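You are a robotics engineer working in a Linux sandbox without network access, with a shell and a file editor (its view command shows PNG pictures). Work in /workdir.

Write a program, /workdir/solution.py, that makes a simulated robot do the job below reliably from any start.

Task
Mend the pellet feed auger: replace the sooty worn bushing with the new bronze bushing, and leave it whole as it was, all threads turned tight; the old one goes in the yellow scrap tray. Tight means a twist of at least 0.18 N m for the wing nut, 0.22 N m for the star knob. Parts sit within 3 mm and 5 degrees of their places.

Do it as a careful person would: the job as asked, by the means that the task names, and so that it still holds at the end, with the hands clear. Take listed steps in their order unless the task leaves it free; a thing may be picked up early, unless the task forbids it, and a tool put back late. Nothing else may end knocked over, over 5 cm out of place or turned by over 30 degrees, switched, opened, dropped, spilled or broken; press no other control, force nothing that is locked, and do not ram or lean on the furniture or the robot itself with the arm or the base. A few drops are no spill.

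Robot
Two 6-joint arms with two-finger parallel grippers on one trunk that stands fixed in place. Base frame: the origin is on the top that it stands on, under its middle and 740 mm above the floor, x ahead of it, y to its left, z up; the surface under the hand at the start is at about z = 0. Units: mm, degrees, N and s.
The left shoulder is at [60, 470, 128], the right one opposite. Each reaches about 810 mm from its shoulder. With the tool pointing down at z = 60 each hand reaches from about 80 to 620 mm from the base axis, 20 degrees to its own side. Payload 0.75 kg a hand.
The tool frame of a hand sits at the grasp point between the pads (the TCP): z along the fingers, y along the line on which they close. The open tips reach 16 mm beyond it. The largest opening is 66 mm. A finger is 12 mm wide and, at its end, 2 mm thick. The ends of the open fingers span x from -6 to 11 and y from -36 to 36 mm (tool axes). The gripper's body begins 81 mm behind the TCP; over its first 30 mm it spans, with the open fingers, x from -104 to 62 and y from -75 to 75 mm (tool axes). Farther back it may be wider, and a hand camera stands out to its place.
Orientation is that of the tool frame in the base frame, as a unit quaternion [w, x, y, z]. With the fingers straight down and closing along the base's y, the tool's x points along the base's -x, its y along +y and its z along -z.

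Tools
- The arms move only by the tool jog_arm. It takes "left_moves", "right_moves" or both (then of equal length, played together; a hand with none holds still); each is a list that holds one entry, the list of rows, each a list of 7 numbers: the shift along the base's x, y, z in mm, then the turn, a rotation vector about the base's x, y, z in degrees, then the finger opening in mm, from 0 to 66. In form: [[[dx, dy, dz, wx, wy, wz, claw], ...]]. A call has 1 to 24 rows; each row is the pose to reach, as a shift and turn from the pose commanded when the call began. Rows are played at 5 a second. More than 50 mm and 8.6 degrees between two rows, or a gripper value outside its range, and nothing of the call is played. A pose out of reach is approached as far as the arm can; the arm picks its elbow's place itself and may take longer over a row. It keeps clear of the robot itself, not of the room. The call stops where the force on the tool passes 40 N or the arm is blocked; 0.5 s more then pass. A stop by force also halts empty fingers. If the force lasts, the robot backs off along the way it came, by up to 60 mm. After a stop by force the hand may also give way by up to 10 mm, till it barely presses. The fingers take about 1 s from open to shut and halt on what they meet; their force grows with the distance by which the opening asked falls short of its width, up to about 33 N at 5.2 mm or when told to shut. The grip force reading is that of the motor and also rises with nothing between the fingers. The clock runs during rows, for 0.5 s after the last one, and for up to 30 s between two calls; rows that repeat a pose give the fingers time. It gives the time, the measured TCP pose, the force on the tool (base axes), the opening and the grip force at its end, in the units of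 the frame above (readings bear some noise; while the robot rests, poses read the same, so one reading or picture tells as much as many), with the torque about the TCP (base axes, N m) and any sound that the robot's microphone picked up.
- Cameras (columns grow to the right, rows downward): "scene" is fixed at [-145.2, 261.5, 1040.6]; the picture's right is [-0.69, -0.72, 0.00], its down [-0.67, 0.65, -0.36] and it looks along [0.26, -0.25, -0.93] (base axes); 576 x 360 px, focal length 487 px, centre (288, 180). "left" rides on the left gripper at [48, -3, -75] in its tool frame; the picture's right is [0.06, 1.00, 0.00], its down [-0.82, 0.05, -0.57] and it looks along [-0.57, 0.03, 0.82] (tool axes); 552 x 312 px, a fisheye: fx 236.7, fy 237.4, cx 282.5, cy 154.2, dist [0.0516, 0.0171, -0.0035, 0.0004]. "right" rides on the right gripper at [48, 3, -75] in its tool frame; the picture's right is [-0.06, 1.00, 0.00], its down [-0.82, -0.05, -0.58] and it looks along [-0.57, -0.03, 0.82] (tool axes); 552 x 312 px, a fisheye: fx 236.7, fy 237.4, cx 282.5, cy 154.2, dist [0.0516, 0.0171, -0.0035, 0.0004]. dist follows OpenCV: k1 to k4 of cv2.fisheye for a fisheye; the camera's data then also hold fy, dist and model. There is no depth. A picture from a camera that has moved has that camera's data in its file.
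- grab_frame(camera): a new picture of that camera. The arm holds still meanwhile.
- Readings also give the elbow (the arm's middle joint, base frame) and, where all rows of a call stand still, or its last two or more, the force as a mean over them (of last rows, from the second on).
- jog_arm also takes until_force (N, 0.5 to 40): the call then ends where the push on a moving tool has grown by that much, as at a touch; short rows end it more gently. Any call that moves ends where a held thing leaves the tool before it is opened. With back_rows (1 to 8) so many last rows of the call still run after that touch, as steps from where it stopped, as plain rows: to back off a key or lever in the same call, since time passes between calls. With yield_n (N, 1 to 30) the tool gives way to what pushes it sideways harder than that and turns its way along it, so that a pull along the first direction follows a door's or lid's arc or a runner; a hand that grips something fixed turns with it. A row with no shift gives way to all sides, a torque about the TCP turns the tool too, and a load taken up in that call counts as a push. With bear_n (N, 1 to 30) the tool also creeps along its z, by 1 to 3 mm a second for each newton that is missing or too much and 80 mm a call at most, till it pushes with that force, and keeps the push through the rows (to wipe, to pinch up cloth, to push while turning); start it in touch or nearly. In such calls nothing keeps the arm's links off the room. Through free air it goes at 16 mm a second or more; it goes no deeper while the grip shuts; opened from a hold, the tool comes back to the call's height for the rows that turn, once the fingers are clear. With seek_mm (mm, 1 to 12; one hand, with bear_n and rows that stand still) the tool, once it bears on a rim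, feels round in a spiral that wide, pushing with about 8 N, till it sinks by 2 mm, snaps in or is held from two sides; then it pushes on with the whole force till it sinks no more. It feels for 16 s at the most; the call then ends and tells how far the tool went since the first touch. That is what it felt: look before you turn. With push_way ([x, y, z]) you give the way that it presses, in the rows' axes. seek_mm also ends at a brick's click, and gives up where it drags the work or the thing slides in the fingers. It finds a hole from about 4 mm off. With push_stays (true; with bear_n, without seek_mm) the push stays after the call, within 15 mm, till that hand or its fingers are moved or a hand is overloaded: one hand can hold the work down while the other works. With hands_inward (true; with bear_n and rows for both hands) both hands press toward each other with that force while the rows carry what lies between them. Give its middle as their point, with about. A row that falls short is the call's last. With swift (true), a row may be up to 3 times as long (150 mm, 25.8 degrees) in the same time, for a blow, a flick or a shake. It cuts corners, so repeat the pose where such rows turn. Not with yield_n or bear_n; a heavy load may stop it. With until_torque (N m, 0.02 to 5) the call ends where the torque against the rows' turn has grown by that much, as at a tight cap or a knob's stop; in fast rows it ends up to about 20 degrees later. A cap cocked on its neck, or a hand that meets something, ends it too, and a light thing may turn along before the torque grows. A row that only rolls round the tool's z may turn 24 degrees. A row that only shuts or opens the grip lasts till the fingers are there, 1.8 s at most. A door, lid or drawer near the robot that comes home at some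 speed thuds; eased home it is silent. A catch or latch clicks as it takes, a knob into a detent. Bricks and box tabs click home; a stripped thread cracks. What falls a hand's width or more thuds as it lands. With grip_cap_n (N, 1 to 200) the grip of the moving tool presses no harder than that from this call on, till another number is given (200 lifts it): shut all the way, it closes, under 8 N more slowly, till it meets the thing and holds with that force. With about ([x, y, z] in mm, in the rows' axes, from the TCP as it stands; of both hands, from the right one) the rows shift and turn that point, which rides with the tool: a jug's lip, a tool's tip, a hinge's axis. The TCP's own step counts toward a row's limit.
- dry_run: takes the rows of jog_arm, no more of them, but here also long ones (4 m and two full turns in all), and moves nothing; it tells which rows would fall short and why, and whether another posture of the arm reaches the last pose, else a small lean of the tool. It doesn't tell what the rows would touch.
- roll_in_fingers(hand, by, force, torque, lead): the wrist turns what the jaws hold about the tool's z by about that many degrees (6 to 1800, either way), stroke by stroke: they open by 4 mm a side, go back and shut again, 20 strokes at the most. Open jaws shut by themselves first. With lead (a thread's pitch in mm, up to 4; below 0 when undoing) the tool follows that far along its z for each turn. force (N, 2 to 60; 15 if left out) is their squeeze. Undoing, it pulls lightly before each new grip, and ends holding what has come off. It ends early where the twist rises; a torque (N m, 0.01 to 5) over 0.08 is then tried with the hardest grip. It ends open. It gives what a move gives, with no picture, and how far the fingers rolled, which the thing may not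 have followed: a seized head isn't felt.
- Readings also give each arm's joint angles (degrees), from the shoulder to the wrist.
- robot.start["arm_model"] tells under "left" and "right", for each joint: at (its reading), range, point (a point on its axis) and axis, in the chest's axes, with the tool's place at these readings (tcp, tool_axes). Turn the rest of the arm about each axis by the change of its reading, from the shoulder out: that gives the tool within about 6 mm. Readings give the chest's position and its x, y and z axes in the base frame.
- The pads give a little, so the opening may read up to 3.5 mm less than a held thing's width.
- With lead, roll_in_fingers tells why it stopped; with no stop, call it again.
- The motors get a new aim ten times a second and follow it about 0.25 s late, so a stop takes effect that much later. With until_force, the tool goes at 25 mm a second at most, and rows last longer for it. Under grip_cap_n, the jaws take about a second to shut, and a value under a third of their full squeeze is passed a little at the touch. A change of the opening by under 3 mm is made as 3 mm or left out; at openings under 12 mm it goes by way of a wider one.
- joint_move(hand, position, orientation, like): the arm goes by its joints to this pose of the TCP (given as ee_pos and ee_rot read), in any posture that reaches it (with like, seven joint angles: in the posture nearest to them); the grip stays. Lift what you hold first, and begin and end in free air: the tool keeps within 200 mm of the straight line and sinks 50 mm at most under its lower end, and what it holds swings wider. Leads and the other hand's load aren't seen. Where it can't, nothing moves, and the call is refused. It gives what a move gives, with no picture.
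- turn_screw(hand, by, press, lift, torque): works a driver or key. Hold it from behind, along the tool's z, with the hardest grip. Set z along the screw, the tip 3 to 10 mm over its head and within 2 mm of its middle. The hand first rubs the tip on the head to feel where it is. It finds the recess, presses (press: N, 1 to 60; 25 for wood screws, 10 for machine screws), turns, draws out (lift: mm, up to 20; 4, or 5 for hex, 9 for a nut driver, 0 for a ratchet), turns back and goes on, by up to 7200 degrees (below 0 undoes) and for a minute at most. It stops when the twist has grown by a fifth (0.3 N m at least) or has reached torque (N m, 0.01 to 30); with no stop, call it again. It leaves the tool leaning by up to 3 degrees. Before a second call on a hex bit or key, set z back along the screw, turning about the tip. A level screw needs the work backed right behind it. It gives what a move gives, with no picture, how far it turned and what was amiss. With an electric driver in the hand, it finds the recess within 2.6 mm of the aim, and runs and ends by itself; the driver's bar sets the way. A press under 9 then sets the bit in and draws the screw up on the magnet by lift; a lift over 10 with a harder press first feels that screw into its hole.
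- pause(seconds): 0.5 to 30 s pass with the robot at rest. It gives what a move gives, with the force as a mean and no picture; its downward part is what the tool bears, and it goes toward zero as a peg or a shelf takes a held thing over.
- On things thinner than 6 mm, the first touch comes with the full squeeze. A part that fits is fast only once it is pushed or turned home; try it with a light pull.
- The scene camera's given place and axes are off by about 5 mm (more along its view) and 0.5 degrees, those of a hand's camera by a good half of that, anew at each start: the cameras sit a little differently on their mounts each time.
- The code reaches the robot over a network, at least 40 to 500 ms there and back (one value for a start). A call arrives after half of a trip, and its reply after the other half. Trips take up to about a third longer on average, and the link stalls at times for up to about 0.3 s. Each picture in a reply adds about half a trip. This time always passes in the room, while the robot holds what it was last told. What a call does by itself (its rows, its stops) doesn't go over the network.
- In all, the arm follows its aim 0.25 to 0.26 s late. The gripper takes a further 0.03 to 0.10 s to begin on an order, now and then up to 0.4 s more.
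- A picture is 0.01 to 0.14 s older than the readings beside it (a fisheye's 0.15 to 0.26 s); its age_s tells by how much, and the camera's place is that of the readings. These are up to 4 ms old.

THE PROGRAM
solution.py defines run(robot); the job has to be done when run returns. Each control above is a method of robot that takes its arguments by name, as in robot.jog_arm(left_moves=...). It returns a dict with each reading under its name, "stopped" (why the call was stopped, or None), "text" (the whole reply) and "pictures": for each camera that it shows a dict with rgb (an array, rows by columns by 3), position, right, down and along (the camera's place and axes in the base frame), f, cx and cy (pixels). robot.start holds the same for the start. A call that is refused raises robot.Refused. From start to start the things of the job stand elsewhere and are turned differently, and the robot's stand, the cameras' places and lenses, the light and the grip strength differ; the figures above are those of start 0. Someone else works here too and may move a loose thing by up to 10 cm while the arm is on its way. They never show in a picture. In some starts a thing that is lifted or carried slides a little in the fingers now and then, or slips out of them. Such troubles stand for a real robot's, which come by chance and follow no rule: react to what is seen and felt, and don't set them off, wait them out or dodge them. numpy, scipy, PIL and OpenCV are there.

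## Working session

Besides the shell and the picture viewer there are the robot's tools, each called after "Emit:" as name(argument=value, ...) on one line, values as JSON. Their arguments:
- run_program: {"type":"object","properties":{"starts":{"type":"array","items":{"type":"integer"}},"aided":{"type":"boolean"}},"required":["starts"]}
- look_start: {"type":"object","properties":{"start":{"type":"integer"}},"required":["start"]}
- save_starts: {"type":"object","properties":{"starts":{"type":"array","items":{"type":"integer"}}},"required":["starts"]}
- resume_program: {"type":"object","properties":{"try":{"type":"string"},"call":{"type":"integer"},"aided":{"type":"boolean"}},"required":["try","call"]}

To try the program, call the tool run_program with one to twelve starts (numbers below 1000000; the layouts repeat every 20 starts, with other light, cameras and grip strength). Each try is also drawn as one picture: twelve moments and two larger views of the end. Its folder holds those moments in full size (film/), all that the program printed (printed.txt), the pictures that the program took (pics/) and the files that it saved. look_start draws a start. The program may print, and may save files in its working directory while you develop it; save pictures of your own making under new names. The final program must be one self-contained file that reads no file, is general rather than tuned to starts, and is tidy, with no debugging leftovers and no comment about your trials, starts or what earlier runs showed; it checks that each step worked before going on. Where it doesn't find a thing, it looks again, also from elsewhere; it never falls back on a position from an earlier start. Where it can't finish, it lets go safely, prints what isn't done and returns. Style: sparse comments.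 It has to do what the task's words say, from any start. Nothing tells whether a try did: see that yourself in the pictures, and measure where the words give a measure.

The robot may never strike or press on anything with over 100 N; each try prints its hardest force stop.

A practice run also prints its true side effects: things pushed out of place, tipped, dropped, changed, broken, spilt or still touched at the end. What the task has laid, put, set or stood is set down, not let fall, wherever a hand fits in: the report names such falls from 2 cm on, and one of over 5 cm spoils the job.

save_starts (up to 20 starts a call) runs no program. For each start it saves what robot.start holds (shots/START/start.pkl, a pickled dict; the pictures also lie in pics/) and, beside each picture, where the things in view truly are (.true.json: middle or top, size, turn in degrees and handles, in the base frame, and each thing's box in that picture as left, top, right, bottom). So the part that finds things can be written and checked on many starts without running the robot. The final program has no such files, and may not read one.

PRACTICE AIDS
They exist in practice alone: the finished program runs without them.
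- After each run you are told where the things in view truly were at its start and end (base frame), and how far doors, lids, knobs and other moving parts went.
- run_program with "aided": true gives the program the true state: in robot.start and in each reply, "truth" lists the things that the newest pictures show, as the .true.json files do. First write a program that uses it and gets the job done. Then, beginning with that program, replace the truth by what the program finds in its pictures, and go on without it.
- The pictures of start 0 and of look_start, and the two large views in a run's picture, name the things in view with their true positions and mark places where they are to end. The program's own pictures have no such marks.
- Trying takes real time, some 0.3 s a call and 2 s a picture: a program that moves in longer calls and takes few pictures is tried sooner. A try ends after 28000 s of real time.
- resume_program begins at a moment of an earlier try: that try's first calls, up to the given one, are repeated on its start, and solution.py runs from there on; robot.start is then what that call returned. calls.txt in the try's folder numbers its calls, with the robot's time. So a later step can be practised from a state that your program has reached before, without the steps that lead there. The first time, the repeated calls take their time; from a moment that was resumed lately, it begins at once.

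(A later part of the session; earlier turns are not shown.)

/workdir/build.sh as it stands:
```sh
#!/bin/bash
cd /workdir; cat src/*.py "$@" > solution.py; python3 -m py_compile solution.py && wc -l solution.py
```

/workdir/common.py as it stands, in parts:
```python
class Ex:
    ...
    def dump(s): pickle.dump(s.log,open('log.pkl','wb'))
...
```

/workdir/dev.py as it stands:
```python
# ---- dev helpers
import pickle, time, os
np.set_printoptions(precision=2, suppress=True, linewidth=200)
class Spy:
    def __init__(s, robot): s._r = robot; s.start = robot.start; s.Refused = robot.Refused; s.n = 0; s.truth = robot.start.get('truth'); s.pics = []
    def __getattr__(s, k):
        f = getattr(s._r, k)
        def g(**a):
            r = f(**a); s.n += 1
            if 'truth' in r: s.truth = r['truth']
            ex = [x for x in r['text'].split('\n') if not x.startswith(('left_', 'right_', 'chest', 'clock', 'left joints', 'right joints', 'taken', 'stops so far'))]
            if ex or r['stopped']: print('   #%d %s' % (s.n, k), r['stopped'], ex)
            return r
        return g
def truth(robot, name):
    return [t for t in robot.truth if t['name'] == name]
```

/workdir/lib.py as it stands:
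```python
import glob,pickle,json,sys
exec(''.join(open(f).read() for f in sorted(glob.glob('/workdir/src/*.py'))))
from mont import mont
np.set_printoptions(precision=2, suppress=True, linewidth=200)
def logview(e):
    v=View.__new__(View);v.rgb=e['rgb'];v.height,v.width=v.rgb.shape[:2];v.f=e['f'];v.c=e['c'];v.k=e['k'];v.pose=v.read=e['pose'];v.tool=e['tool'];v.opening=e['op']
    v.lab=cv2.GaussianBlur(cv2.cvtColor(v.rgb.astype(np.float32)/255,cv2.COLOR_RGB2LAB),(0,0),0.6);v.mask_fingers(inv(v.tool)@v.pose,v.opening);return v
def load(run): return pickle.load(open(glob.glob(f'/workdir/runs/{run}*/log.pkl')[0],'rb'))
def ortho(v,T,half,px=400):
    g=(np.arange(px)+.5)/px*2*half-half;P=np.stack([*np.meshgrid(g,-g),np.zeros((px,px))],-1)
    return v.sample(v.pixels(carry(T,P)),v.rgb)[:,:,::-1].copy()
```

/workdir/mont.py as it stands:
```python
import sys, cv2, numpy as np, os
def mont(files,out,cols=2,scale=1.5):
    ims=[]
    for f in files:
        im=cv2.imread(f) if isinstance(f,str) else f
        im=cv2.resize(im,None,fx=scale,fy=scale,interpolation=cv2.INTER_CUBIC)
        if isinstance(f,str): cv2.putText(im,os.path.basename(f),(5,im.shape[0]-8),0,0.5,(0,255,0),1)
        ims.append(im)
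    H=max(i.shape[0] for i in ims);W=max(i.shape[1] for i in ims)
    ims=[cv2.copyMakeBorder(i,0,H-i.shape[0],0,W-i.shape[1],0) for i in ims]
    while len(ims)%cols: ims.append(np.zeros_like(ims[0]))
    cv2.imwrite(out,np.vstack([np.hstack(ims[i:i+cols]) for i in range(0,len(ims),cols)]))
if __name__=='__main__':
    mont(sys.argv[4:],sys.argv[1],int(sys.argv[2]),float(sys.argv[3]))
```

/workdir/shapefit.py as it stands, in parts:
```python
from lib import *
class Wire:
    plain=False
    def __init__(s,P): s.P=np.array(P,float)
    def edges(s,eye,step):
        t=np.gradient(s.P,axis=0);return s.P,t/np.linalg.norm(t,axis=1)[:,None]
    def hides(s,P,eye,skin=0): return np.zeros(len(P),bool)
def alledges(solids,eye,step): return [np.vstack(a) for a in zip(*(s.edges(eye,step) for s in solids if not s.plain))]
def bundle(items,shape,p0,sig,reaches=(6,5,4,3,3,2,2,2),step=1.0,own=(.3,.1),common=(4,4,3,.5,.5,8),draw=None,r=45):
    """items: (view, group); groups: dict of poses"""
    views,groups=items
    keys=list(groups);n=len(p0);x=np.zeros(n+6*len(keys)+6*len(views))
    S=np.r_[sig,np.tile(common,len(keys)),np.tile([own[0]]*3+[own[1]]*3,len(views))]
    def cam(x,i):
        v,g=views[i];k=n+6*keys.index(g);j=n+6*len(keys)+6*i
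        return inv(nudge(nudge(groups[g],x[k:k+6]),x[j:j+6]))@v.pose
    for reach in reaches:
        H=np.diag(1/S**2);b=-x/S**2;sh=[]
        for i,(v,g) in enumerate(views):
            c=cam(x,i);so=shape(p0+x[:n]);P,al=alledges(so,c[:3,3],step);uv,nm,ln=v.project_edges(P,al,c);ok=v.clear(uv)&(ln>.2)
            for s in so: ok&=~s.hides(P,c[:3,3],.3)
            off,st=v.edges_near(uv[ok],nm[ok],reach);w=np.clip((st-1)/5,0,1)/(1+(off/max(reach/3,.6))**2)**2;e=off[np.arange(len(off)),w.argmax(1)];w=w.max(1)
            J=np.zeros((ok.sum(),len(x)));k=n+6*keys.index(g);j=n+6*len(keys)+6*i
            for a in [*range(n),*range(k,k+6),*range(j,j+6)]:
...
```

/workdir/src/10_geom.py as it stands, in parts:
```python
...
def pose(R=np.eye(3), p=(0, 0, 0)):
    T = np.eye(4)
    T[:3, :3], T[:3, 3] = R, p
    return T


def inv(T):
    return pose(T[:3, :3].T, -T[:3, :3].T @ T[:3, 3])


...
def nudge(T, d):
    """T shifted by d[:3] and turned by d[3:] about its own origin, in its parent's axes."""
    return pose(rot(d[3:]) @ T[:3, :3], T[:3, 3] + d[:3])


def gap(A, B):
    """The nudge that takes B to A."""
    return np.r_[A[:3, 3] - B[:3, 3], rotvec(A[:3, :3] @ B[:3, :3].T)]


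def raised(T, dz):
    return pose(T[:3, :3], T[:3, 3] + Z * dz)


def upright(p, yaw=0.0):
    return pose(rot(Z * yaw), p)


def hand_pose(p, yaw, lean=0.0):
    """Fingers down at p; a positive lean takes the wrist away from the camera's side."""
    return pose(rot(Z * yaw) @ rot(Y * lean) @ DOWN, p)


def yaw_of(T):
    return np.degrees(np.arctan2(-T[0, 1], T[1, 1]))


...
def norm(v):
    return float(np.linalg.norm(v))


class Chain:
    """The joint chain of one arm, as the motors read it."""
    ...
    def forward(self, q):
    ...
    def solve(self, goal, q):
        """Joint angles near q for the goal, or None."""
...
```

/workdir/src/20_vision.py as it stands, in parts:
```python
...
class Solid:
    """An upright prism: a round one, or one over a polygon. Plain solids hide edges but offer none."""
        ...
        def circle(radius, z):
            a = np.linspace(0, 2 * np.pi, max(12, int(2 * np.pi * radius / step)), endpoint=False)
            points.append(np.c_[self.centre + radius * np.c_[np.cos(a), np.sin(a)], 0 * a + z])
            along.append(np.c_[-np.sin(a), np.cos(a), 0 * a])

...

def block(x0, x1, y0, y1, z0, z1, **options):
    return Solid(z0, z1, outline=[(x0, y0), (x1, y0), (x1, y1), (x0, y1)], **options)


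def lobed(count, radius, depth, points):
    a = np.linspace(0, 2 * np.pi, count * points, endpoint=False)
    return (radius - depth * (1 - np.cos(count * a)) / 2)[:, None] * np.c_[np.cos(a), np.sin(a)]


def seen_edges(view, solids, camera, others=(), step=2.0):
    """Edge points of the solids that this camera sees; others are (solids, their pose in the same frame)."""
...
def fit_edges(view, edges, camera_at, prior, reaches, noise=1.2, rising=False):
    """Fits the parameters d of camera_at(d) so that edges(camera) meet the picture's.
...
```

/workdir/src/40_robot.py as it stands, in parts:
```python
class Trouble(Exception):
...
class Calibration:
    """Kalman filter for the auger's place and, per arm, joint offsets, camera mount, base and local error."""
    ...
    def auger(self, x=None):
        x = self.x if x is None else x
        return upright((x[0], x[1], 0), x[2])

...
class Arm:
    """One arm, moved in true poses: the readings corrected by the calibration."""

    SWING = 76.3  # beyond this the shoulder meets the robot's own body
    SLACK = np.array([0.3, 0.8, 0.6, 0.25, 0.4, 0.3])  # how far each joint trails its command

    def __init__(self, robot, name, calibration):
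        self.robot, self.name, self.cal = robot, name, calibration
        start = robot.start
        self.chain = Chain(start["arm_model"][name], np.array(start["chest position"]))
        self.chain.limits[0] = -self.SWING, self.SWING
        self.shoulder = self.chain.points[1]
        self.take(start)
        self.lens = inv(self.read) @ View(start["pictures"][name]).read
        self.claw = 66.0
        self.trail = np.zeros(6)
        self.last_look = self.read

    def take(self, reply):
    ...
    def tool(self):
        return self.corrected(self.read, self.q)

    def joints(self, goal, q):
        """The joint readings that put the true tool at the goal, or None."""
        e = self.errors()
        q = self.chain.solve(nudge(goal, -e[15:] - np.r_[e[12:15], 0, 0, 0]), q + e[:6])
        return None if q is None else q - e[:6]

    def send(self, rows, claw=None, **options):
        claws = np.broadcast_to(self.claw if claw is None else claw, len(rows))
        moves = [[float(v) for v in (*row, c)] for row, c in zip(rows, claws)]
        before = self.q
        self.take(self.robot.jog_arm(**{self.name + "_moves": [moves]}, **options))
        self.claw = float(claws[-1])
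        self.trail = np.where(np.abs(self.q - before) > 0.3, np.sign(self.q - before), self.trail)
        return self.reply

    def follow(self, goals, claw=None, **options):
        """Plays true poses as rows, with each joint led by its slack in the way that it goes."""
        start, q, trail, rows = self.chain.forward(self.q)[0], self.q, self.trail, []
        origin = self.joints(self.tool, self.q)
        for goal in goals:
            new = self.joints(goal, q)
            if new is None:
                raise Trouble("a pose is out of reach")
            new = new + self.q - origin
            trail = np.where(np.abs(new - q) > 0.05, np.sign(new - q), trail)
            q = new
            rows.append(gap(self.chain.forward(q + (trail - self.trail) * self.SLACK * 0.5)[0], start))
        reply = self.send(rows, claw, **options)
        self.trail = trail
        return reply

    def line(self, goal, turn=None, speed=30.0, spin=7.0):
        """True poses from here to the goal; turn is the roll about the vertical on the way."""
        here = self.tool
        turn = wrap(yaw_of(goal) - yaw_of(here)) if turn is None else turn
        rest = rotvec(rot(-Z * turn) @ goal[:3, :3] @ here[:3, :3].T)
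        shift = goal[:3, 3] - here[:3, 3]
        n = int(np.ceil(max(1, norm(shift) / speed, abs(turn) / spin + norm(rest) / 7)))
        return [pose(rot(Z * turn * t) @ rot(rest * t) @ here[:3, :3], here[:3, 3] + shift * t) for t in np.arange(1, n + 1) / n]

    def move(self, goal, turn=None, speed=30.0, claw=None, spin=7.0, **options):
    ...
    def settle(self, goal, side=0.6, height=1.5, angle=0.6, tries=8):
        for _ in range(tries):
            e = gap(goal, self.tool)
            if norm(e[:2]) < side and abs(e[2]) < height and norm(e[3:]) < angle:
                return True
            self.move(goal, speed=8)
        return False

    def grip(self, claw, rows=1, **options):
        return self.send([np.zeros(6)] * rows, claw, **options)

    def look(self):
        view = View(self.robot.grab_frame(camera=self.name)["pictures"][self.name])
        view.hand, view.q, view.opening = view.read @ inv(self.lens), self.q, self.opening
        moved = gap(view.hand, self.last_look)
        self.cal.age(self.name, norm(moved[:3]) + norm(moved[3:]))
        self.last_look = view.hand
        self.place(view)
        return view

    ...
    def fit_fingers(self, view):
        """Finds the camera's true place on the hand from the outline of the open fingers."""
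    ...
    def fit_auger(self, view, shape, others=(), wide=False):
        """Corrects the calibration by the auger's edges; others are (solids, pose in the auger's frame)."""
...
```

View /tmp/a.png

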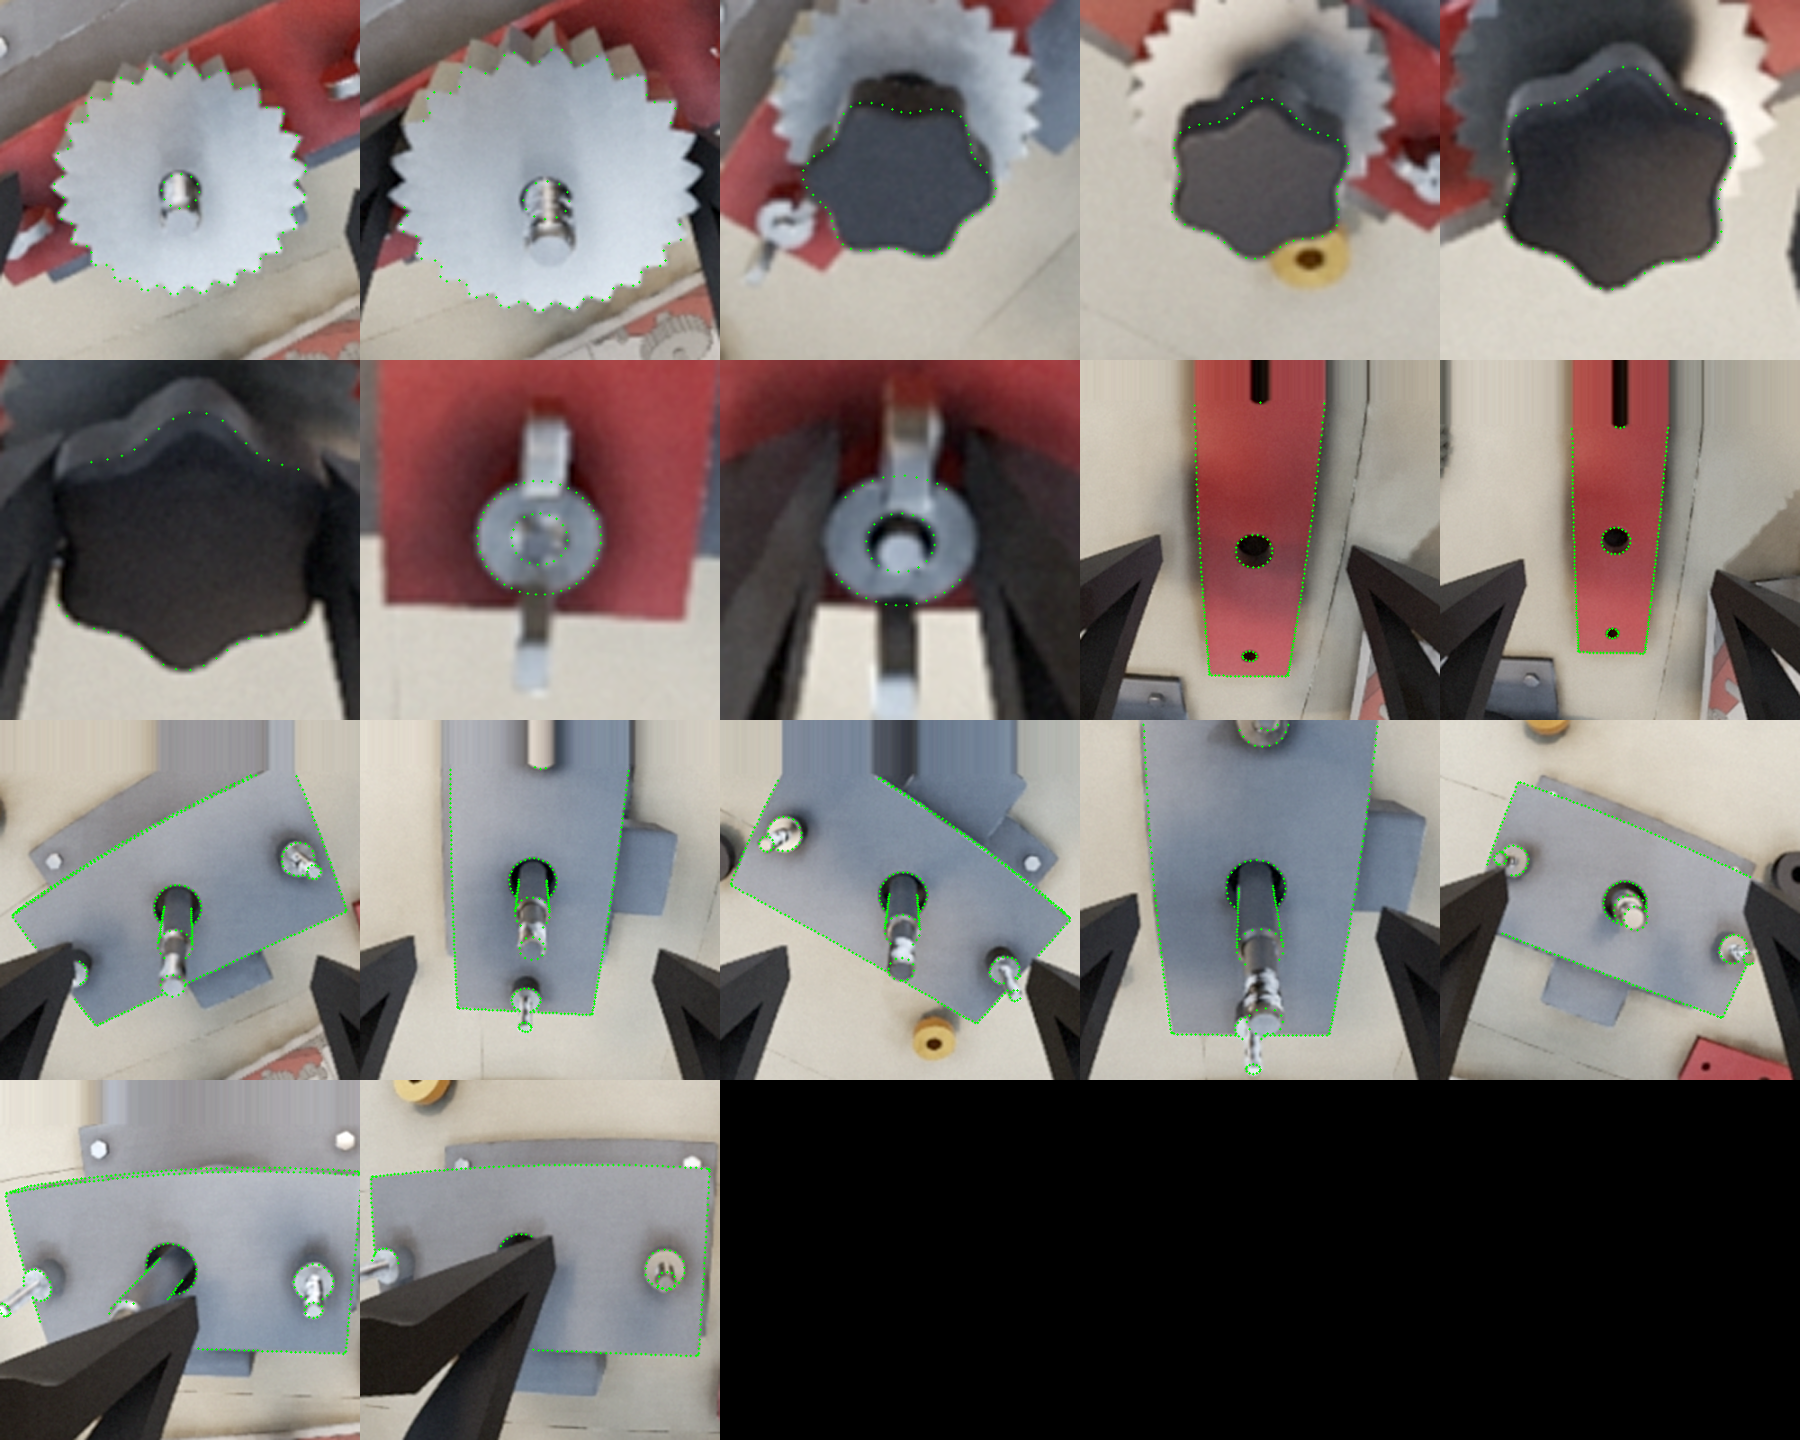

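```bash
cd /workdir; cat >> lib.py <<'E'
def plot(series,w=600,h=220,title=''):
    im=np.full((h,w,3),255,np.uint8);xs=np.concatenate([s[0] for s in series]);ys=np.concatenate([s[1] for s in series])
    x0,x1,y0,y1=xs.min(),xs.max()+1e-9,ys.min(),ys.max()+1e-9
    f=lambda x,y:(int(45+(x-x0)/(x1-x0)*(w-55)),int(h-18-(y-y0)/(y1-y0)*(h-28)))
    for y in np.linspace(y0,y1,5): cv2.line(im,f(x0,y),f(x1,y),(220,220,220));cv2.putText(im,'%.2f'%y,(0,f(x0,y)[1]+4),0,.38,(0,0,0))
    for x in np.linspace(x0,x1,5): cv2.line(im,f(x,y0),f(x,y1),(220,220,220));cv2.putText(im,'%.1f'%x,(f(x,y0)[0]-18,h-4),0,.38,(0,0,0))
    for s,c in zip(series,[(200,0,0),(0,0,255),(0,160,0),(160,0,160),(0,160,160)]):
        p=[f(x,y) for x,y in zip(s[0],s[1])]
        for a in p: cv2.circle(im,a,2,c,-1)
        if len(s)>2: cv2.polylines(im,[np.array(p)],False,c)
    cv2.putText(im,title,(50,20),0,.5,(0,0,0));return im
E
cat > /tmp/t.py <<'E'
import sys;sys.path.insert(0,'/workdir')
from lib import *
D,m=pickle.load(open('runs/013_start3/cmd.pkl','rb'));ch=Chain.__new__(Chain);ch.__dict__=m
qc=[];qm=[];q0=[]
for e in D:
    q=e['q'][1];M=e['M'][1];F=ch.forward(q)[0]
    qc.append(ch.solve(nudge(F,gap(e['C'],M)),q));qm.append(q);q0.append(e['q'][0])
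qc,qm,q0=map(np.array,(qc,qm,q0));pickle.dump((qc,qm,q0),open('/tmp/q.pkl','wb'))
dq=np.diff(qc,axis=0);lag=qc-qm;rows=[];t=np.arange(150)
for j in range(6):
    k=np.arange(1,150)%10!=0
    rows.append(np.hstack([plot([(t,lag[:,j],1),(t,(qc-q0)[:,j])],1200,title=f'joint {j}'),plot([((lag[:-1,j]+dq[:,j])[k],lag[1:,j][k])],500)]))
cv2.imwrite('/tmp/a.png',np.vstack(rows))
for e in D[::20]: print([np.round(gap(M,e['C'])[[0,1,2]],1).tolist() for M in e['M']])
E
python3 /tmp/t.py
```

```text
[[-2.0, -0.1, -3.6], [-1.3, 0.6, -3.7], [-1.3, 0.6, -3.7], [-1.4, 0.8, -3.7], [-1.5, 1.0, -3.6]]
[[1.4, -2.3, -11.9], [1.7, -2.2, -12.0], [1.6, -2.2, -11.9], [1.5, -2.0, -11.6], [1.3, -1.9, -11.1]]
[[2.0, -2.1, -4.9], [1.5, -1.8, -5.2], [1.6, -1.6, -5.3], [1.4, -1.3, -5.4], [1.2, -1.1, -5.4]]
[[-1.1, -2.4, -7.1], [-1.1, -2.0, -7.5], [-1.2, -1.9, -7.6], [-1.4, -1.5, -7.8], [-1.7, -1.1, -8.0]]
[[-2.3, 1.7, -6.4], [-2.3, 1.9, -6.4], [-2.3, 2.0, -6.3], [-2.5, 2.2, -6.1], [-2.5, 2.2, -6.0]]
[[-0.8, -1.3, -7.7], [-0.3, -1.7, -6.7], [-0.2, -1.7, -6.7], [-0.0, -1.9, -6.6], [0.1, -2.0, -6.6]]
[[3.2, -2.1, -13.7], [2.5, -2.1, -14.4], [2.5, -2.0, -14.4], [2.2, -1.8, -14.0], [2.2, -1.7, -13.4]]
[[1.6, -2.8, -11.3], [1.2, -2.5, -11.5], [1.1, -2.5, -11.5], [0.6, -1.8, -11.6], [0.4, -1.6, -11.4]]
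```

View /tmp/a.png

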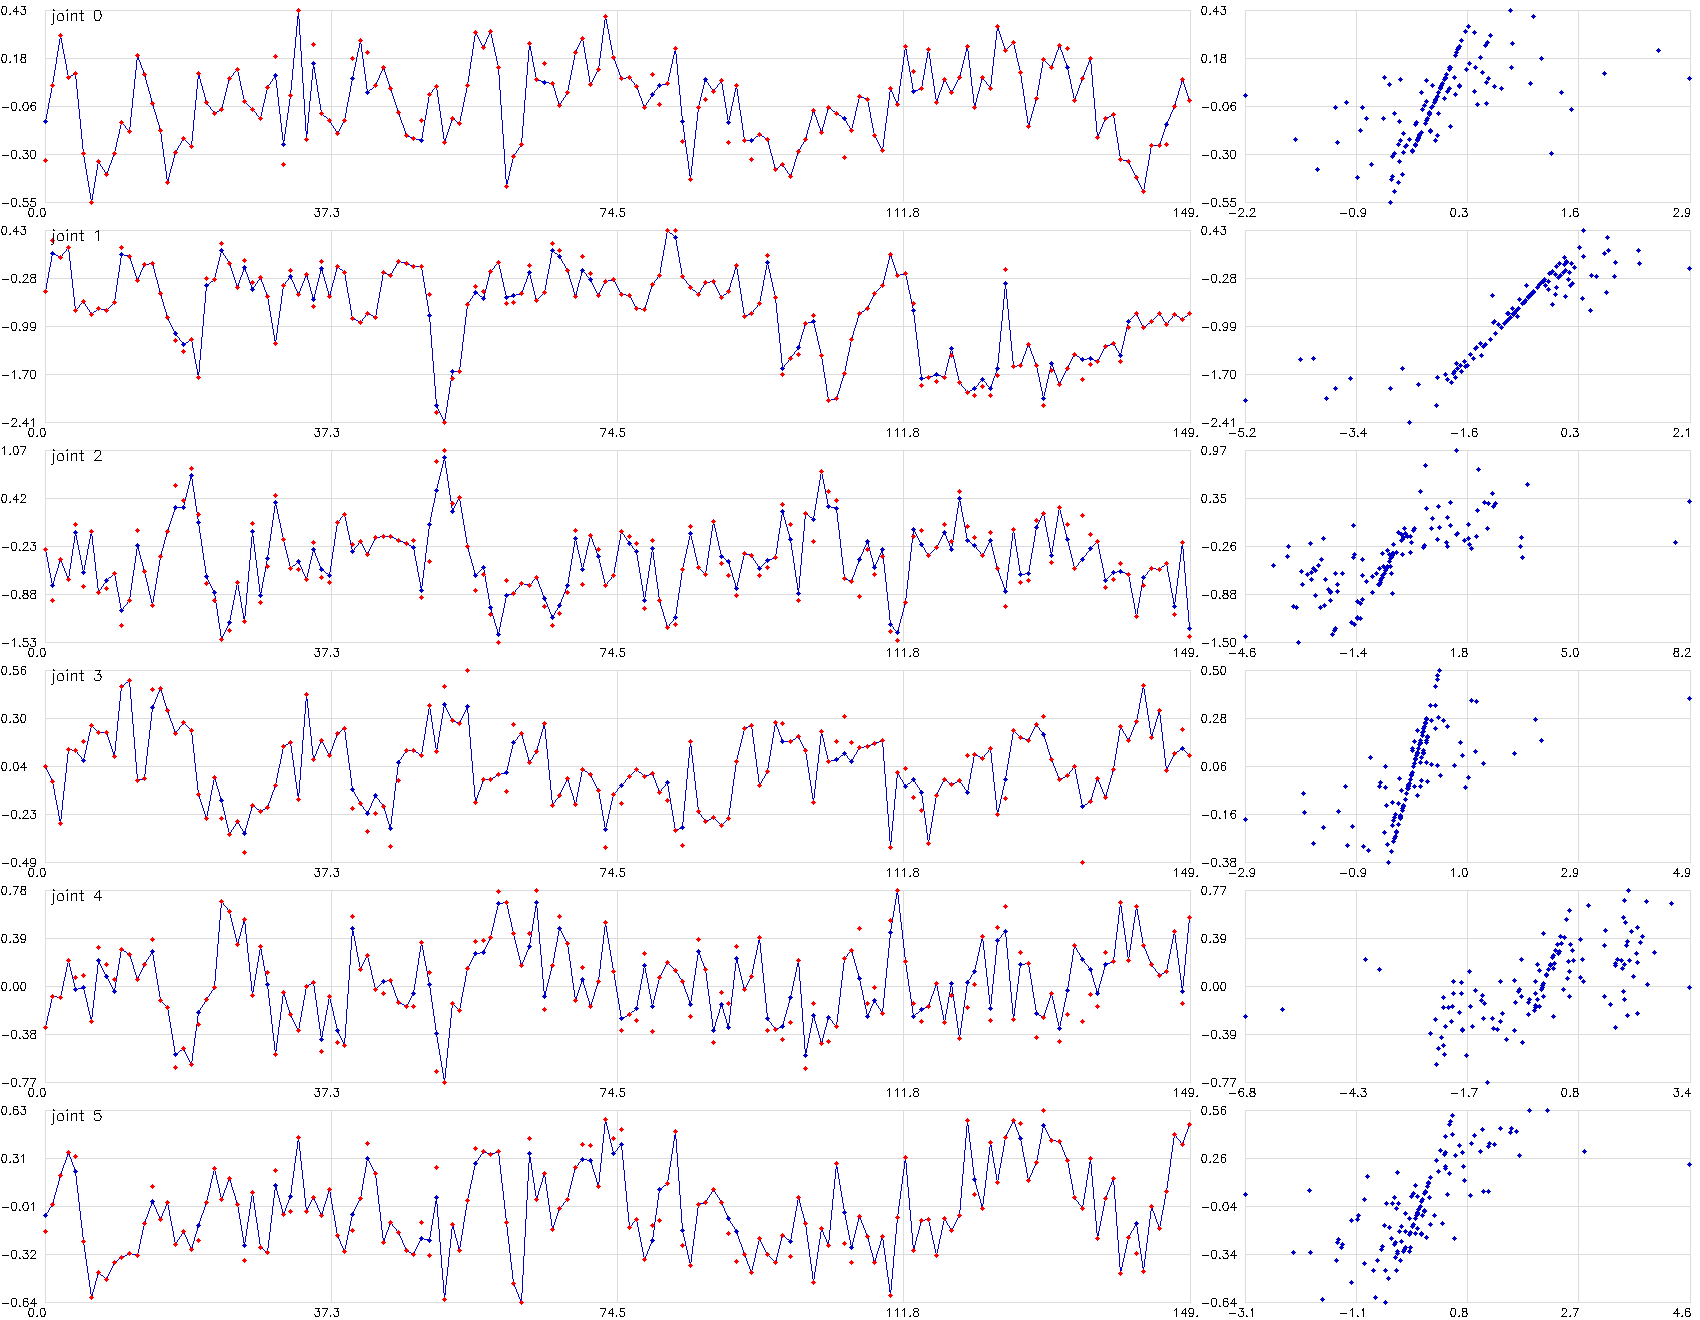

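```bash
cd /workdir; python3 - <<'E'
import re
s=open('src/40_robot.py').read()
s=s.replace('''    SLACK = np.array([0.3, 0.8, 0.6, 0.25, 0.4, 0.3])  # how far each joint trails its command
''','''    SAG = np.array([0, -0.85, -0.45, 0, 0, 0])  # command less reading, per joint, without friction
    LEAD = np.array([0.18, 0.7, 0.35, 0.2, 0.25, 0.3])  # what friction adds while a joint moves
''')
s=s.replace('''        self.trail = np.zeros(6)
''','''        self.lag = self.SAG.copy()
''')
a=s.index('    def send(');b=s.index('    def line(')
s=s[:a]+'''    def send(self, rows, claw=None, **options):
        """Plays rows and keeps track of how far the command leads the joints."""
        claws = np.broadcast_to(self.claw if claw is None else claw, len(rows))
        moves = [[float(v) for v in (*row, c)] for row, c in zip(rows, claws)]
        aim = nudge(self.chain.forward(self.q + self.lag)[0], np.asarray(rows[-1], float))
        reply = self.take(self.robot.jog_arm(**{self.name + "_moves": [moves]}, **options))
        self.claw = float(claws[-1])
        q = self.chain.solve(aim, self.q)
        lost = q is None or "commanded pose is now" in reply["text"] or "bear_n" in options
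        self.lag = self.SAG.copy() if lost else q - self.q
        return reply

    def rest(self, seconds=0.5):
        before = self.q
        self.take(self.robot.pause(seconds=seconds))
        self.lag = self.lag + before - self.q

    def follow(self, goals, claw=None, **options):
        """Plays true poses as rows, with each joint led by its friction in the way that it goes."""
        start, q, rows = self.chain.forward(self.q + self.lag)[0], self.q, []
        lead = np.clip(self.lag - self.SAG, -self.LEAD, self.LEAD)
        origin = self.joints(self.tool, self.q)
        for goal in goals:
            new = self.joints(goal, q)
            if new is None:
                raise Trouble("a pose is out of reach")
            new = new + self.q - origin
            lead = np.clip(lead + (new - q) * 8, -self.LEAD, self.LEAD)
            q = new
            rows.append(gap(self.chain.forward(q + self.SAG + lead)[0], start))
        return self.send(rows, claw, **options)

'''+s[b:]
s=s.replace('''    def look(self):
''','''    def look(self):
        self.rest()
''')
open('src/40_robot.py','w').write(s)
s=open('src/20_vision.py').read()
s=s.replace('''def block(''','''class Wire:
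    """An edge that hides nothing."""

    plain = False

    def __init__(self, points):
        self.points = np.array(points, float)

    def edges(self, eye, step):
        along = np.gradient(self.points, axis=0)
        return self.points, along / np.linalg.norm(along, axis=1)[:, None]

    def hides(self, P, eye, skin):
        return np.zeros(len(P), bool)


def ring(radius, z0, z1, centre=(0, 0), **options):
    """A round solid of which only the top rim shows."""
    return Solid(z0, z1, centre, radius, rims=(1,), uprights=False, **options)


def block(''')
s+='''def fit_part(view, shape, guess, spread, reaches, others=(), step=1.5):
    """The pose near the guess at which the shape's edges meet the picture's, and the share that do."""
    around = [(solids, inv(guess) @ T) for solids, T in others]
    d, spread, share, count = fit_edges(view, lambda camera: seen_edges(view, shape, camera, around, step),
                                        lambda d: inv(nudge(guess, d)) @ view.pose,
                                        np.diag(np.square(spread)) if np.ndim(spread) == 1 else spread, reaches, 0.8)
    return nudge(guess, d), share


'''
open('src/20_vision.py','w').write(s)
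E
cat > src/30_model.py <<'E'
# The auger's frame: origin on the table under the shaft, x along the plate, y toward the chute.
STUD = 55.0
STUD_TOP, SHAFT_TOP = 128.0, 164.0
HOUSING = [block(-85.4, 85.4, -60.3, 60.3, 0, 4), Solid(4, 80, radius=30.5, rims=()), block(-70, 70, -36, 36, 80, 94),
           block(-23.1, 23.1, 20, 74.5, 20, 61.3), ring(10.4, 93, 94),
           *(ring(4.7, 4, 9.5, (70.2 * i, 45.2 * j)) for i in (-1, 1) for j in (-1, 1)),
           *(ring(6.85, 94, 106, (STUD * i, 0)) for i in (-1, 1)),
           *(Solid(106, STUD_TOP, (STUD * i, 0), 3, plain=True) for i in (-1, 1)),
           Solid(94, 136, radius=6, plain=True), Solid(136, SHAFT_TOP, radius=4, plain=True)]
ARC = np.radians(np.linspace(20, 170, 12))
SHAPES = {
    "bushing": [Solid(12, 24, radius=17, bore=6.4), Solid(0, 12, radius=10, rims=(0,))],
    "plate": [block(-70, 70, -20, 20, 0, 10), ring(6.8, 0, 10), *(ring(3.45, 0, 10, (STUD * i, 0)) for i in (-1, 1))],
    "nut": [ring(7.04, 0, 11, bore=3.1),
            *(Wire(np.c_[i * (12 + 5.1 * np.cos(ARC)), 0 * ARC + 1.76 * j, 13.6 + 6.2 * np.sin(ARC)]) for i in (-1, 1) for j in (-1, 1))],
    "gear": [ring(24, 0, 14, outline=lobed(24, 28, 3.6, 2), bore=4.3)],
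    "knob": [ring(14, 15, 28.5, outline=lobed(6, 16.85, 3.05, 10)), Solid(0, 15, radius=8, plain=True)],
}


E
cat > common.py <<'E'
class Ex:
    def __init__(s,robot,hand='left'):
        s.robot=Spy(robot);s.cal=Calibration();s.A=Arm(s.robot,hand,s.cal);s.log=[];s.t0=time.time();s.on=dict(ALL)
    def save(s,name):
        print('CHECKPOINT',name,s.robot.n)
        pickle.dump(dict(x=s.cal.x,P=s.cal.P,on=list(s.on),lens=s.A.lens,claw=s.A.claw,lag=s.A.lag,model=s.A.chain.__dict__,extra=getattr(s,'extra',None)),open(f'ck_{name}.pkl','wb'))
    def see(s,tag,wide=False,fing=False,fit=True,others=()):
        A=s.A;v=A.look()
        f=A.fit_fingers(v) if fing else None
        b=v.tool
        shape=HOUSING+([block(-70,70,-20,20,106,116)] if 'plate' in s.on else [])
        ok=A.fit_auger(v,shape,[o for k,o in s.on.items() if k!='plate']+list(others),wide) if fit else None
        if fit: print(s.robot.n,'pic',len(s.log),tag,f,ok,fit and (round(v.share,2),v.count),'corr',gap(v.tool,b))
        s.log.append(dict(tag=tag,rgb=v.rgb,f=v.f,c=v.c,k=v.k,pose=v.pose,tool=v.tool,op=A.opening,truth=s.robot.truth,auger=s.cal.auger()))
        return v
    def st(s,tag):
        A=s.A;T=A.tool if getattr(s,'extra',None) is None else A.tool@s.extra
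        print(s.robot.n,tag,'t',A.reply['clock'],'at',T[:3,3],round(yaw_of(A.tool),1),'tilt',T[:2,2]*57.3,'op',A.opening,'F',A.force,A.torque,'lag',A.lag-A.SAG)
    def tr(s,*names): print('     TRUTH',[(t['centre'],t['yaw'],t['tilt']) for t in s.robot.truth if 'centre' in t and any(n in t['name'] for n in names)])
    def dump(s): pickle.dump(s.log,open('log.pkl','wb'))
    def pick(s,kind,p,yaw,hyaw,h,wide):
        A=s.A;T=upright((*p,0),yaw);s.extra=None
        A.move(hand_pose((*p,215),hyaw),claw=wide,spin=20);A.move(hand_pose((*p,h+35),hyaw));v=s.see('over '+kind,fit=False)
        T,sh=fit_part(v,SHAPES[kind],T,[3,3,1.5,.3,.3,5],(12,9,7,5,4,3,2,2));print('found',T[:3,3],yaw_of(T),sh)
        g=hand_pose(T[:3,3]+Z*h,hyaw+yaw_of(T)-yaw if kind!='bushing' else hyaw);A.move(g,speed=10);print('miss',gap(A.tool,g));A.settle(g,1,1.5);A.grip(0)
        v=s.see('held '+kind,fit=False);T,sh=fit_part(v,SHAPES[kind],T,[1,1,1,.3,.3,5],(7,5,4,3,2,2));s.extra=inv(v.tool)@T;print('held',s.extra[:3,3],sh,A.opening)
        A.move(hand_pose((*p,225),hyaw));v=s.see('up '+kind,fit=False);T,sh=fit_part(v,SHAPES[kind],v.tool@s.extra,[2,2,2,3,3,3],(7,5,4,3,2,2));print('held',gap(inv(v.tool)@T,s.extra),sh)
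        s.kind=kind
    def over(s,T,**k):
        A=s.A;g=T@inv(s.extra);A.move(pose(g[:3,:3],(*g[:2,3],225)),spin=20);A.move(raised(g,10),speed=15);s.held('over');A.move(g,speed=5);A.settle(g,**k);s.held('over');s.st('over')
    def held(s,tag):
        return s.see(tag,others=[(SHAPES[s.kind]+BULK.get(s.kind,[]),inv(s.cal.auger())@s.A.tool@s.extra)])
BULK={'nut':[block(-17,17,-2,2,4,20,plain=True)],'knob':[Solid(15,29,radius=17,plain=True)],'gear':[Solid(0,14,radius=28,plain=True)]}
ALL={'plate':(SHAPES['plate'],upright((0,0,106))),'gear':(BULK['gear'],upright((0,0,136))),'knob':(BULK['knob'],upright((0,0,150))),
        'n1':(SHAPES['nut']+BULK['nut'],upright((55,0,116))),'n2':(SHAPES['nut']+BULK['nut'],upright((-55,0,116))),'bush':(SHAPES['bushing'],upright((0,0,82)))}
def resume(robot,path,hand='left'):
    c=pickle.load(open('/workdir/runs/'+path,'rb'));s=Ex.__new__(Ex);s.robot=Spy(robot);s.cal=Calibration();s.cal.x=c['x'];s.cal.P=c['P'];s.log=[];s.t0=time.time()
    A=s.A=Arm.__new__(Arm);A.robot=s.robot;A.name=hand;A.cal=s.cal;A.chain=Chain.__new__(Chain);A.chain.__dict__=c['model'];A.lens=c['lens'];A.claw=c['claw'];A.lag=c.get('lag',A.SAG.copy());A.take(robot.start);A.last_look=A.read
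    s.on={k:ALL[k] for k in c['on']};s.extra=c['extra'];return s
E
cat > exp3.py <<'E'
def run(robot):
    s=resume(robot,'010_start3/ck_bush.pkl');A=s.A;R=s.robot
    try:
        C=A.chain.forward(A.q+A.SAG)[0];q=Rotation.from_matrix(C[:3,:3]).as_quat();q0=A.q+A.SAG
        A.take(R.joint_move(hand='left',position=C[:3,3].tolist(),orientation=[float(v) for v in (q[3],*q[:3])]));A.lag=q0-A.q;s.st('sync')
        c=s.cal.auger()[:3,3]
        for yaw in (-30,-150,-90):
            A.move(hand_pose(c+(0,0,195),yaw),claw=66,spin=20);s.st('at');s.see('bare')
        s.pick('bushing',(182,14),0,-90,31,60);s.save('heldbush')
        G=s.cal.auger();y=yaw_of(A.tool@s.extra)
        s.over(upright(c+(0,0,170),y))
        for z in (160,150,142,134,126,110,98,92,86,80):
            A.move(upright(c+(0,0,z),y)@inv(s.extra),speed=4);s.st('down')
        s.held('seated');s.tr('new')
        A.grip(55);A.move(raised(A.tool,110),speed=15);s.extra=None;s.on['bush']=ALL['bush'];s.see('done');s.tr('new')
        s.pick('plate',(382,277),-90,-90,17,60);s.save('heldplate')
        G=s.cal.auger();s.over(G@upright((0,0,170)))
        for z in (160,150,142,134,130,126,120,112,104):
            A.move(G@upright((0,0,z))@inv(s.extra),speed=4);s.st('down')
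        s.held('seated');s.tr('plate')
    finally: s.dump()
E
./build.sh dev.py common.py exp3.py
```

```text
657 solution.py
```

Emit:
resume_program(try="010_start3", call=496, aided=true)

```text
start 3: the program ran to its end; ended at 697 s after 80 calls; force stops 0; side effects: auger plate is still touched; picture: runs/014_start3/film.png
truly, at the start (base frame, mm): new bronze bushing middle [182.0, 14.0, 12.0], turned 159.0 degrees; retainer plate middle [285.0, 110.0, 111.0], turned -90.0 degrees; drive gear middle [285.0, 110.0, 143.0], turned -90.0 degrees; wing nut middle [285.0, 165.0, 126.0], turned -90.0 degrees; wing nut middle [285.0, 55.0, 126.0], turned -90.0 degrees; star knob middle [285.0, 110.0, 164.0], turned -90.0 degrees; sooty worn bushing middle [285.0, 110.0, 94.0], turned -90.0 degrees; yellow scrap tray inside top [280.0, -180.0, 4.0], turned -90.0 degrees; yellow scrap tray middle [280.0, -180.0, 13.0], turned -90.0 degrees; leaflet middle [567.0, 61.0, 133.0], turned -80.0 degrees
truly, at the end (base frame, mm): retainer plate middle [284.0, 110.0, 111.0], turned -90.0 degrees; drive gear middle [274.0, 328.0, 7.0], turned -90.0 degrees; wing nut middle [155.0, 340.0, 10.0], turned -53.0 degrees; wing nut middle [153.0, 261.0, 10.0], turned -52.0 degrees; star knob middle [204.0, 296.0, 15.0], turned 160.0 degrees; sooty worn bushing middle [222.0, 221.0, 12.0], turned -30.0 degrees; yellow scrap tray inside top [280.0, -180.0, 4.0], turned -90.0 degrees; leaflet middle [567.0, 61.0, 133.0], turned -80.0 degrees; yellow scrap tray middle [280.0, -180.0, 13.0], turned -90.0 degrees
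12 -0.02  0.24]
42 down t 659.6 at [285.19 109.14  82.19] -89.9 tilt [-0.24  0.3 ] op 30.8 F [ 0.7 -1.9 15.5] [ 0.41  0.44 -0.01] lag [-0.12  0.84  0.69 -0.2  -0.34  0.3 ]
44 pic 8 seated None True (0.93, 121) corr [ 0.24 -0.01 -0.62  0.   -0.01 -0.08]
     TRUTH [([286.0, 110.0, 94.0], 158.0, 0)]
48 pic 9 done None True (0.91, 308) corr [-0.02 -0.17 -0.14 -0.07  0.03 -0.09]
     TRUTH [([286.0, 110.0, 94.0], 158.0, 0)]
found [380.75 278.89   0.48] -88.77635637925428 0.9956896551724138
miss [ 0.11 -0.83 -0.01 -0.21 -0.09 -0.19]
held [ 0.61  0.41 15.92] 0.6439024390243903 39.5
held [-0.45 -0.27  0.81  0.08 -0.44 -0.3 ] 0.9710144927536232
CHECKPOINT heldplate 59
63 pic 13 over None True (0.97, 92) corr [-0.06 -0.23 -0.07 -0.05  0.01 -0.05]
69 pic 14 over None True (0.95, 97) corr [-0.1  -0.05 -0.13 -0.02  0.01 -0.03]
69 over t 686.3 at [284.19 110.36 169.88] -89.3 tilt [ 0.18 -0.03] op 39.5 F [ 0.8 -1.9 -4.4] [ 0.19  0.05 -0.05] lag [-0.2  -0.77 -0.12  0.24 -0.33  0.07]
70 down t 687.7 at [284.63 110.79 160.25] -89.6 tilt [-0.22  0.05] op 39.5 F [ 4.4 -6.5  3.2] [0.24 0.19 0.  ] lag [ 0.08 -0.45  0.3  -0.23 -0.25  0.02]
71 down t 688.9 at [284.68 110.87 148.47] -89.2 tilt [ 0.26 -0.12] op 39.5 F [-0.5 -0.1  2.5] [0.25 0.06 0.02] lag [-0.12  0.43  0.36  0.16 -0.23  0.08]
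72 down t 689.9 at [283.91 110.98 141.96] -89.5 tilt [-0.06 -0.27] op 39.5 F [-0.1 -1.   2.7] [0.19 0.2  0.03] lag [ 0.12  0.39  0.41 -0.06 -0.34 -0.36]
73 down t 690.9 at [284.21 110.8  131.83] -89.5 tilt [-0.06 -0.11] op 39.5 F [-0.9 -0.7  3.5] [ 0.29  0.09 -0.03] lag [-0.31  0.5   0.21  0.4  -0.11 -0.25]
74 down t 691.6 at [284.58 110.41 127.32] -89.3 tilt [ 0.02 -0.19] op 39.5 F [-0.4 -0.2  2.9] [ 0.24  0.09 -0.06] lag [-0.14  0.44  0.26  0.21 -0.05  0.11]
75 down t 692.4 at [283.85 110.81 125.32] -89.3 tilt [ 0.11 -0.27] op 39.5 F [ 4.6 -8.4 -0.4] [ 0.23  0.14 -0.03] lag [-0.21 -0.86  0.44  0.18 -0.35 -0.44]
76 down t 693.4 at [285.12 109.83 120.52] -89.3 tilt [-0.2   0.39] op 39.5 F [ 1.7 -3.5  1.6] [0.24 0.14 0.01] lag [-0.25 -0.06  0.39  0.25  0.05 -0.37]
77 down t 694.5 at [284.07 109.68 110.23] -89.7 tilt [-0.21  0.06] op 39.5 F [ 1.1 -0.3  3.7] [0.18 0.22 0.05] lag [ 0.03  0.57  0.15  0.02  0.12 -0.33]
78 down t 695.5 at [283.93 109.79 107.31] -89.6 tilt [-0.04  0.22] op 39.5 F [ 1.4 -1.4 13.3] [ 0.65  0.11 -0.06] lag [-0.26  0.88  0.68  0.25 -0.6   0.24]
80 pic 15 seated None True (0.9, 116) corr [ 0.15 -0.15 -0.4   0.    0.01 -0.09]
     TRUTH [([284.0, 110.0, 111.0], -90.0, 0)]
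```

```bash
cd /workdir; cut -c1-250 runs/014*/printed.txt | head -45
```

```text
1 sync t 619.9 at [286.22 109.25 209.65] -90.1 tilt [-0.32  0.52] op 66.1 F [ 1.7 -3.2  2.7] [ 0.07  0.1  -0.03] lag [ 0.   0.   0.2  0.  -0.1  0. ]
2 at t 621.2 at [283.89 110.64 194.4 ] -30.1 tilt [-0.07  0.17] op 66.1 F [  6.5 -11.    3.2] [ 0.2   0.18 -0.04] lag [ 0.09 -0.77  0.37 -0.05 -0.31  0.24]
4 pic 0 bare None True (0.87, 385) corr [-0.25 -0.35 -0.31 -0.03  0.02 -0.12]
5 at t 624.7 at [284.24 111.13 194.99] -150.1 tilt [-0.17  0.06] op 66.1 F [ 3.  -5.5 -2.6] [0.1  0.01 0.04] lag [-0.05 -0.65 -0.24  0.08 -0.01 -0.03]
7 pic 1 bare None True (0.88, 341) corr [ 0.07  0.13 -0.49 -0.02  0.04 -0.14]
8 at t 627.3 at [284.39 110.83 195.51] -90.1 tilt [ 0.1  -0.04] op 66.1 F [ 0.6 -1.1 -0.9] [-0.06 -0.04  0.  ] lag [ 0.09 -0.48  0.22 -0.12 -0.17  0.43]
10 pic 2 bare None True (0.89, 333) corr [ 0.09 -0.07 -0.13 -0.05  0.02 -0.13]
found [182.17  13.19  -0.1 ] 0.0015846984649070942 0.9517241379310345
miss [ 0.86 -0.89 -1.15 -0.04  0.12 -0.26]
held [ 0.95  0.18 29.89] 0.9690721649484536 30.8
held [-0.4   0.11  0.44 -0.23 -0.28  0.  ] 0.96875
CHECKPOINT heldbush 24
28 pic 6 over None True (0.89, 248) corr [ 0.07 -0.23 -0.17 -0.07  0.03 -0.11]
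32 pic 7 over None True (0.9, 242) corr [-0.16 -0.02 -0.22 -0.03  0.03 -0.06]
32 over t 648.6 at [283.46 110.12 169.7 ] -90.4 tilt [0.07 0.12] op 30.8 F [-1.9  4.  -4.4] [-0.13 -0.2   0.  ] lag [ 0.09  0.32 -0.51  0.17  0.43  0.37]
33 down t 649.9 at [285.03 111.04 160.34] -89.9 tilt [ 0.06 -0.04] op 30.8 F [ 0.1 -1.   3.2] [0.21 0.25 0.01] lag [-0.06  0.51  0.65 -0.12 -0.39  0.11]
34 down t 651.1 at [283.97 111.32 148.58] -90.2 tilt [ 0.05 -0.2 ] op 30.8 F [-0.6 -0.6  3.8] [ 0.22  0.23 -0.01] lag [ 0.    0.57  0.33 -0.13 -0.37 -0.26]
35 down t 652.1 at [284.11 110.46 142.54] -90.0 tilt [ 0.05 -0.2 ] op 30.8 F [ 0.7 -0.7  3.3] [ 0.27  0.1  -0.03] lag [-0.21  0.6   0.47  0.26 -0.47 -0.11]
36 down t 653.2 at [284.11 110.21 133.9 ] -90.1 tilt [ 0.06 -0.04] op 30.8 F [-0.4 -0.6  2.8] [0.27 0.07 0.  ] lag [-0.16  0.52  0.56  0.16 -0.38 -0.43]
37 down t 654.2 at [284.5  110.39 124.99] -90.1 tilt [ 0.07 -0.2 ] op 30.8 F [-0.4 -0.3  3.3] [0.2  0.22 0.02] lag [-0.22  0.51  0.52 -0.11 -0.3  -0.28]
38 down t 655.6 at [284.48 110.25 109.83] -90.4 tilt [0.08 0.13] op 30.8 F [-0.6 -0.7  4.3] [ 0.23  0.14 -0.02] lag [-0.11  0.52  0.61  0.05 -0.43 -0.06]
39 down t 656.7 at [283.91 110.05  97.31] -89.9 tilt [ 0.07 -0.03] op 30.8 F [ 1.5 -3.4  3.4] [ 0.17  0.15 -0.01] lag [ 0.14  0.58  0.39 -0.14 -0.1   0.15]
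40 down t 657.7 at [284.16 110.17  92.89] -90.6 tilt [ 0.01 -0.11] op 30.8 F [-0.6 -2.1  4. ] [0.14 0.15 0.02] lag [-0.25  0.64  0.6  -0.25 -0.5   0.14]
41 down t 658.7 at [284.29 110.12  85.93] -90.2 tilt [-0.07  0.3 ] op 30.8 F [-0.8 -0.3  3. ] [ 0.29  0.08 -0.04] lag [-0.26  0.71  0.21  0.12 -0.02  0.24]
42 down t 659.6 at [285.19 109.14  82.19] -89.9 tilt [-0.24  0.3 ] op 30.8 F [ 0.7 -1.9 15.5] [ 0.41  0.44 -0.01] lag [-0.12  0.84  0.69 -0.2  -0.34  0.3 ]
44 pic 8 seated None True (0.93, 121) corr [ 0.24 -0.01 -0.62  0.   -0.01 -0.08]
     TRUTH [([286.0, 110.0, 94.0], 158.0, 0)]
48 pic 9 done None True (0.91, 308) corr [-0.02 -0.17 -0.14 -0.07  0.03 -0.09]
     TRUTH [([286.0, 110.0, 94.0], 158.0, 0)]
found [380.75 278.89   0.48] -88.77635637925428 0.9956896551724138
miss [ 0.11 -0.83 -0.01 -0.21 -0.09 -0.19]
held [ 0.61  0.41 15.92] 0.6439024390243903 39.5
held [-0.45 -0.27  0.81  0.08 -0.44 -0.3 ] 0.9710144927536232
CHECKPOINT heldplate 59
63 pic 13 over None True (0.97, 92) corr [-0.06 -0.23 -0.07 -0.05  0.01 -0.05]
69 pic 14 over None True (0.95, 97) corr [-0.1  -0.05 -0.13 -0.02  0.01 -0.03]
69 over t 686.3 at [284.19 110.36 169.88] -89.3 tilt [ 0.18 -0.03] op 39.5 F [ 0.8 -1.9 -4.4] [ 0.19  0.05 -0.05] lag [-0.2  -0.77 -0.12  0.24 -0.33  0.07]
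70 down t 687.7 at [284.63 110.79 160.25] -89.6 tilt [-0.22  0.05] op 39.5 F [ 4.4 -6.5  3.2] [0.24 0.19 0.  ] lag [ 0.08 -0.45  0.3  -0.23 -0.25  0.02]
71 down t 688.9 at [284.68 110.87 148.47] -89.2 tilt [ 0.26 -0.12] op 39.5 F [-0.5 -0.1  2.5] [0.25 0.06 0.02] lag [-0.12  0.43  0.36  0.16 -0.23  0.08]
72 down t 689.9 at [283.91 110.98 141.96] -89.5 tilt [-0.06 -0.27] op 39.5 F [-0.1 -1.   2.7] [0.19 0.2  0.03] lag [ 0.12  0.39  0.41 -0.06 -0.34 -0.36]
73 down t 690.9 at [284.21 110.8  131.83] -89.5 tilt [-0.06 -0.11] op 39.5 F [-0.9 -0.7  3.5] [ 0.29  0.09 -0.03] lag [-0.31  0.5   0.21  0.4  -0.11 -0.25]
74 down t 691.6 at [284.58 110.41 127.32] -89.3 tilt [ 0.02 -0.19] op 39.5 F [-0.4 -0.2  2.9] [ 0.24  0.09 -0.06] lag [-0.14  0.44  0.26  0.21 -0.05  0.11]
75 down t 692.4 at [283.85 110.81 125.32] -89.3 tilt [ 0.11 -0.27] op 39.5 F [ 4.6 -8.4 -0.4] [ 0.23  0.14 -0.03] lag [-0.21 -0.86  0.44  0.18 -0.35 -0.44]
76 down t 693.4 at [285.12 109.83 120.52] -89.3 tilt [-0.2   0.39] op 39.5 F [ 1.7 -3.5  1.6] [0.24 0.14 0.01] lag [-0.25 -0.06  0.39  0.25  0.05 -0.37]
77 down t 694.5 at [284.07 109.68 110.23] -89.7 tilt [-0.21  0.06] op 39.5 F [ 1.1 -0.3  3.7] [0.18 0.22 0.05] lag [ 0.03  0.57  0.15  0.02  0.12 -0.33]
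```

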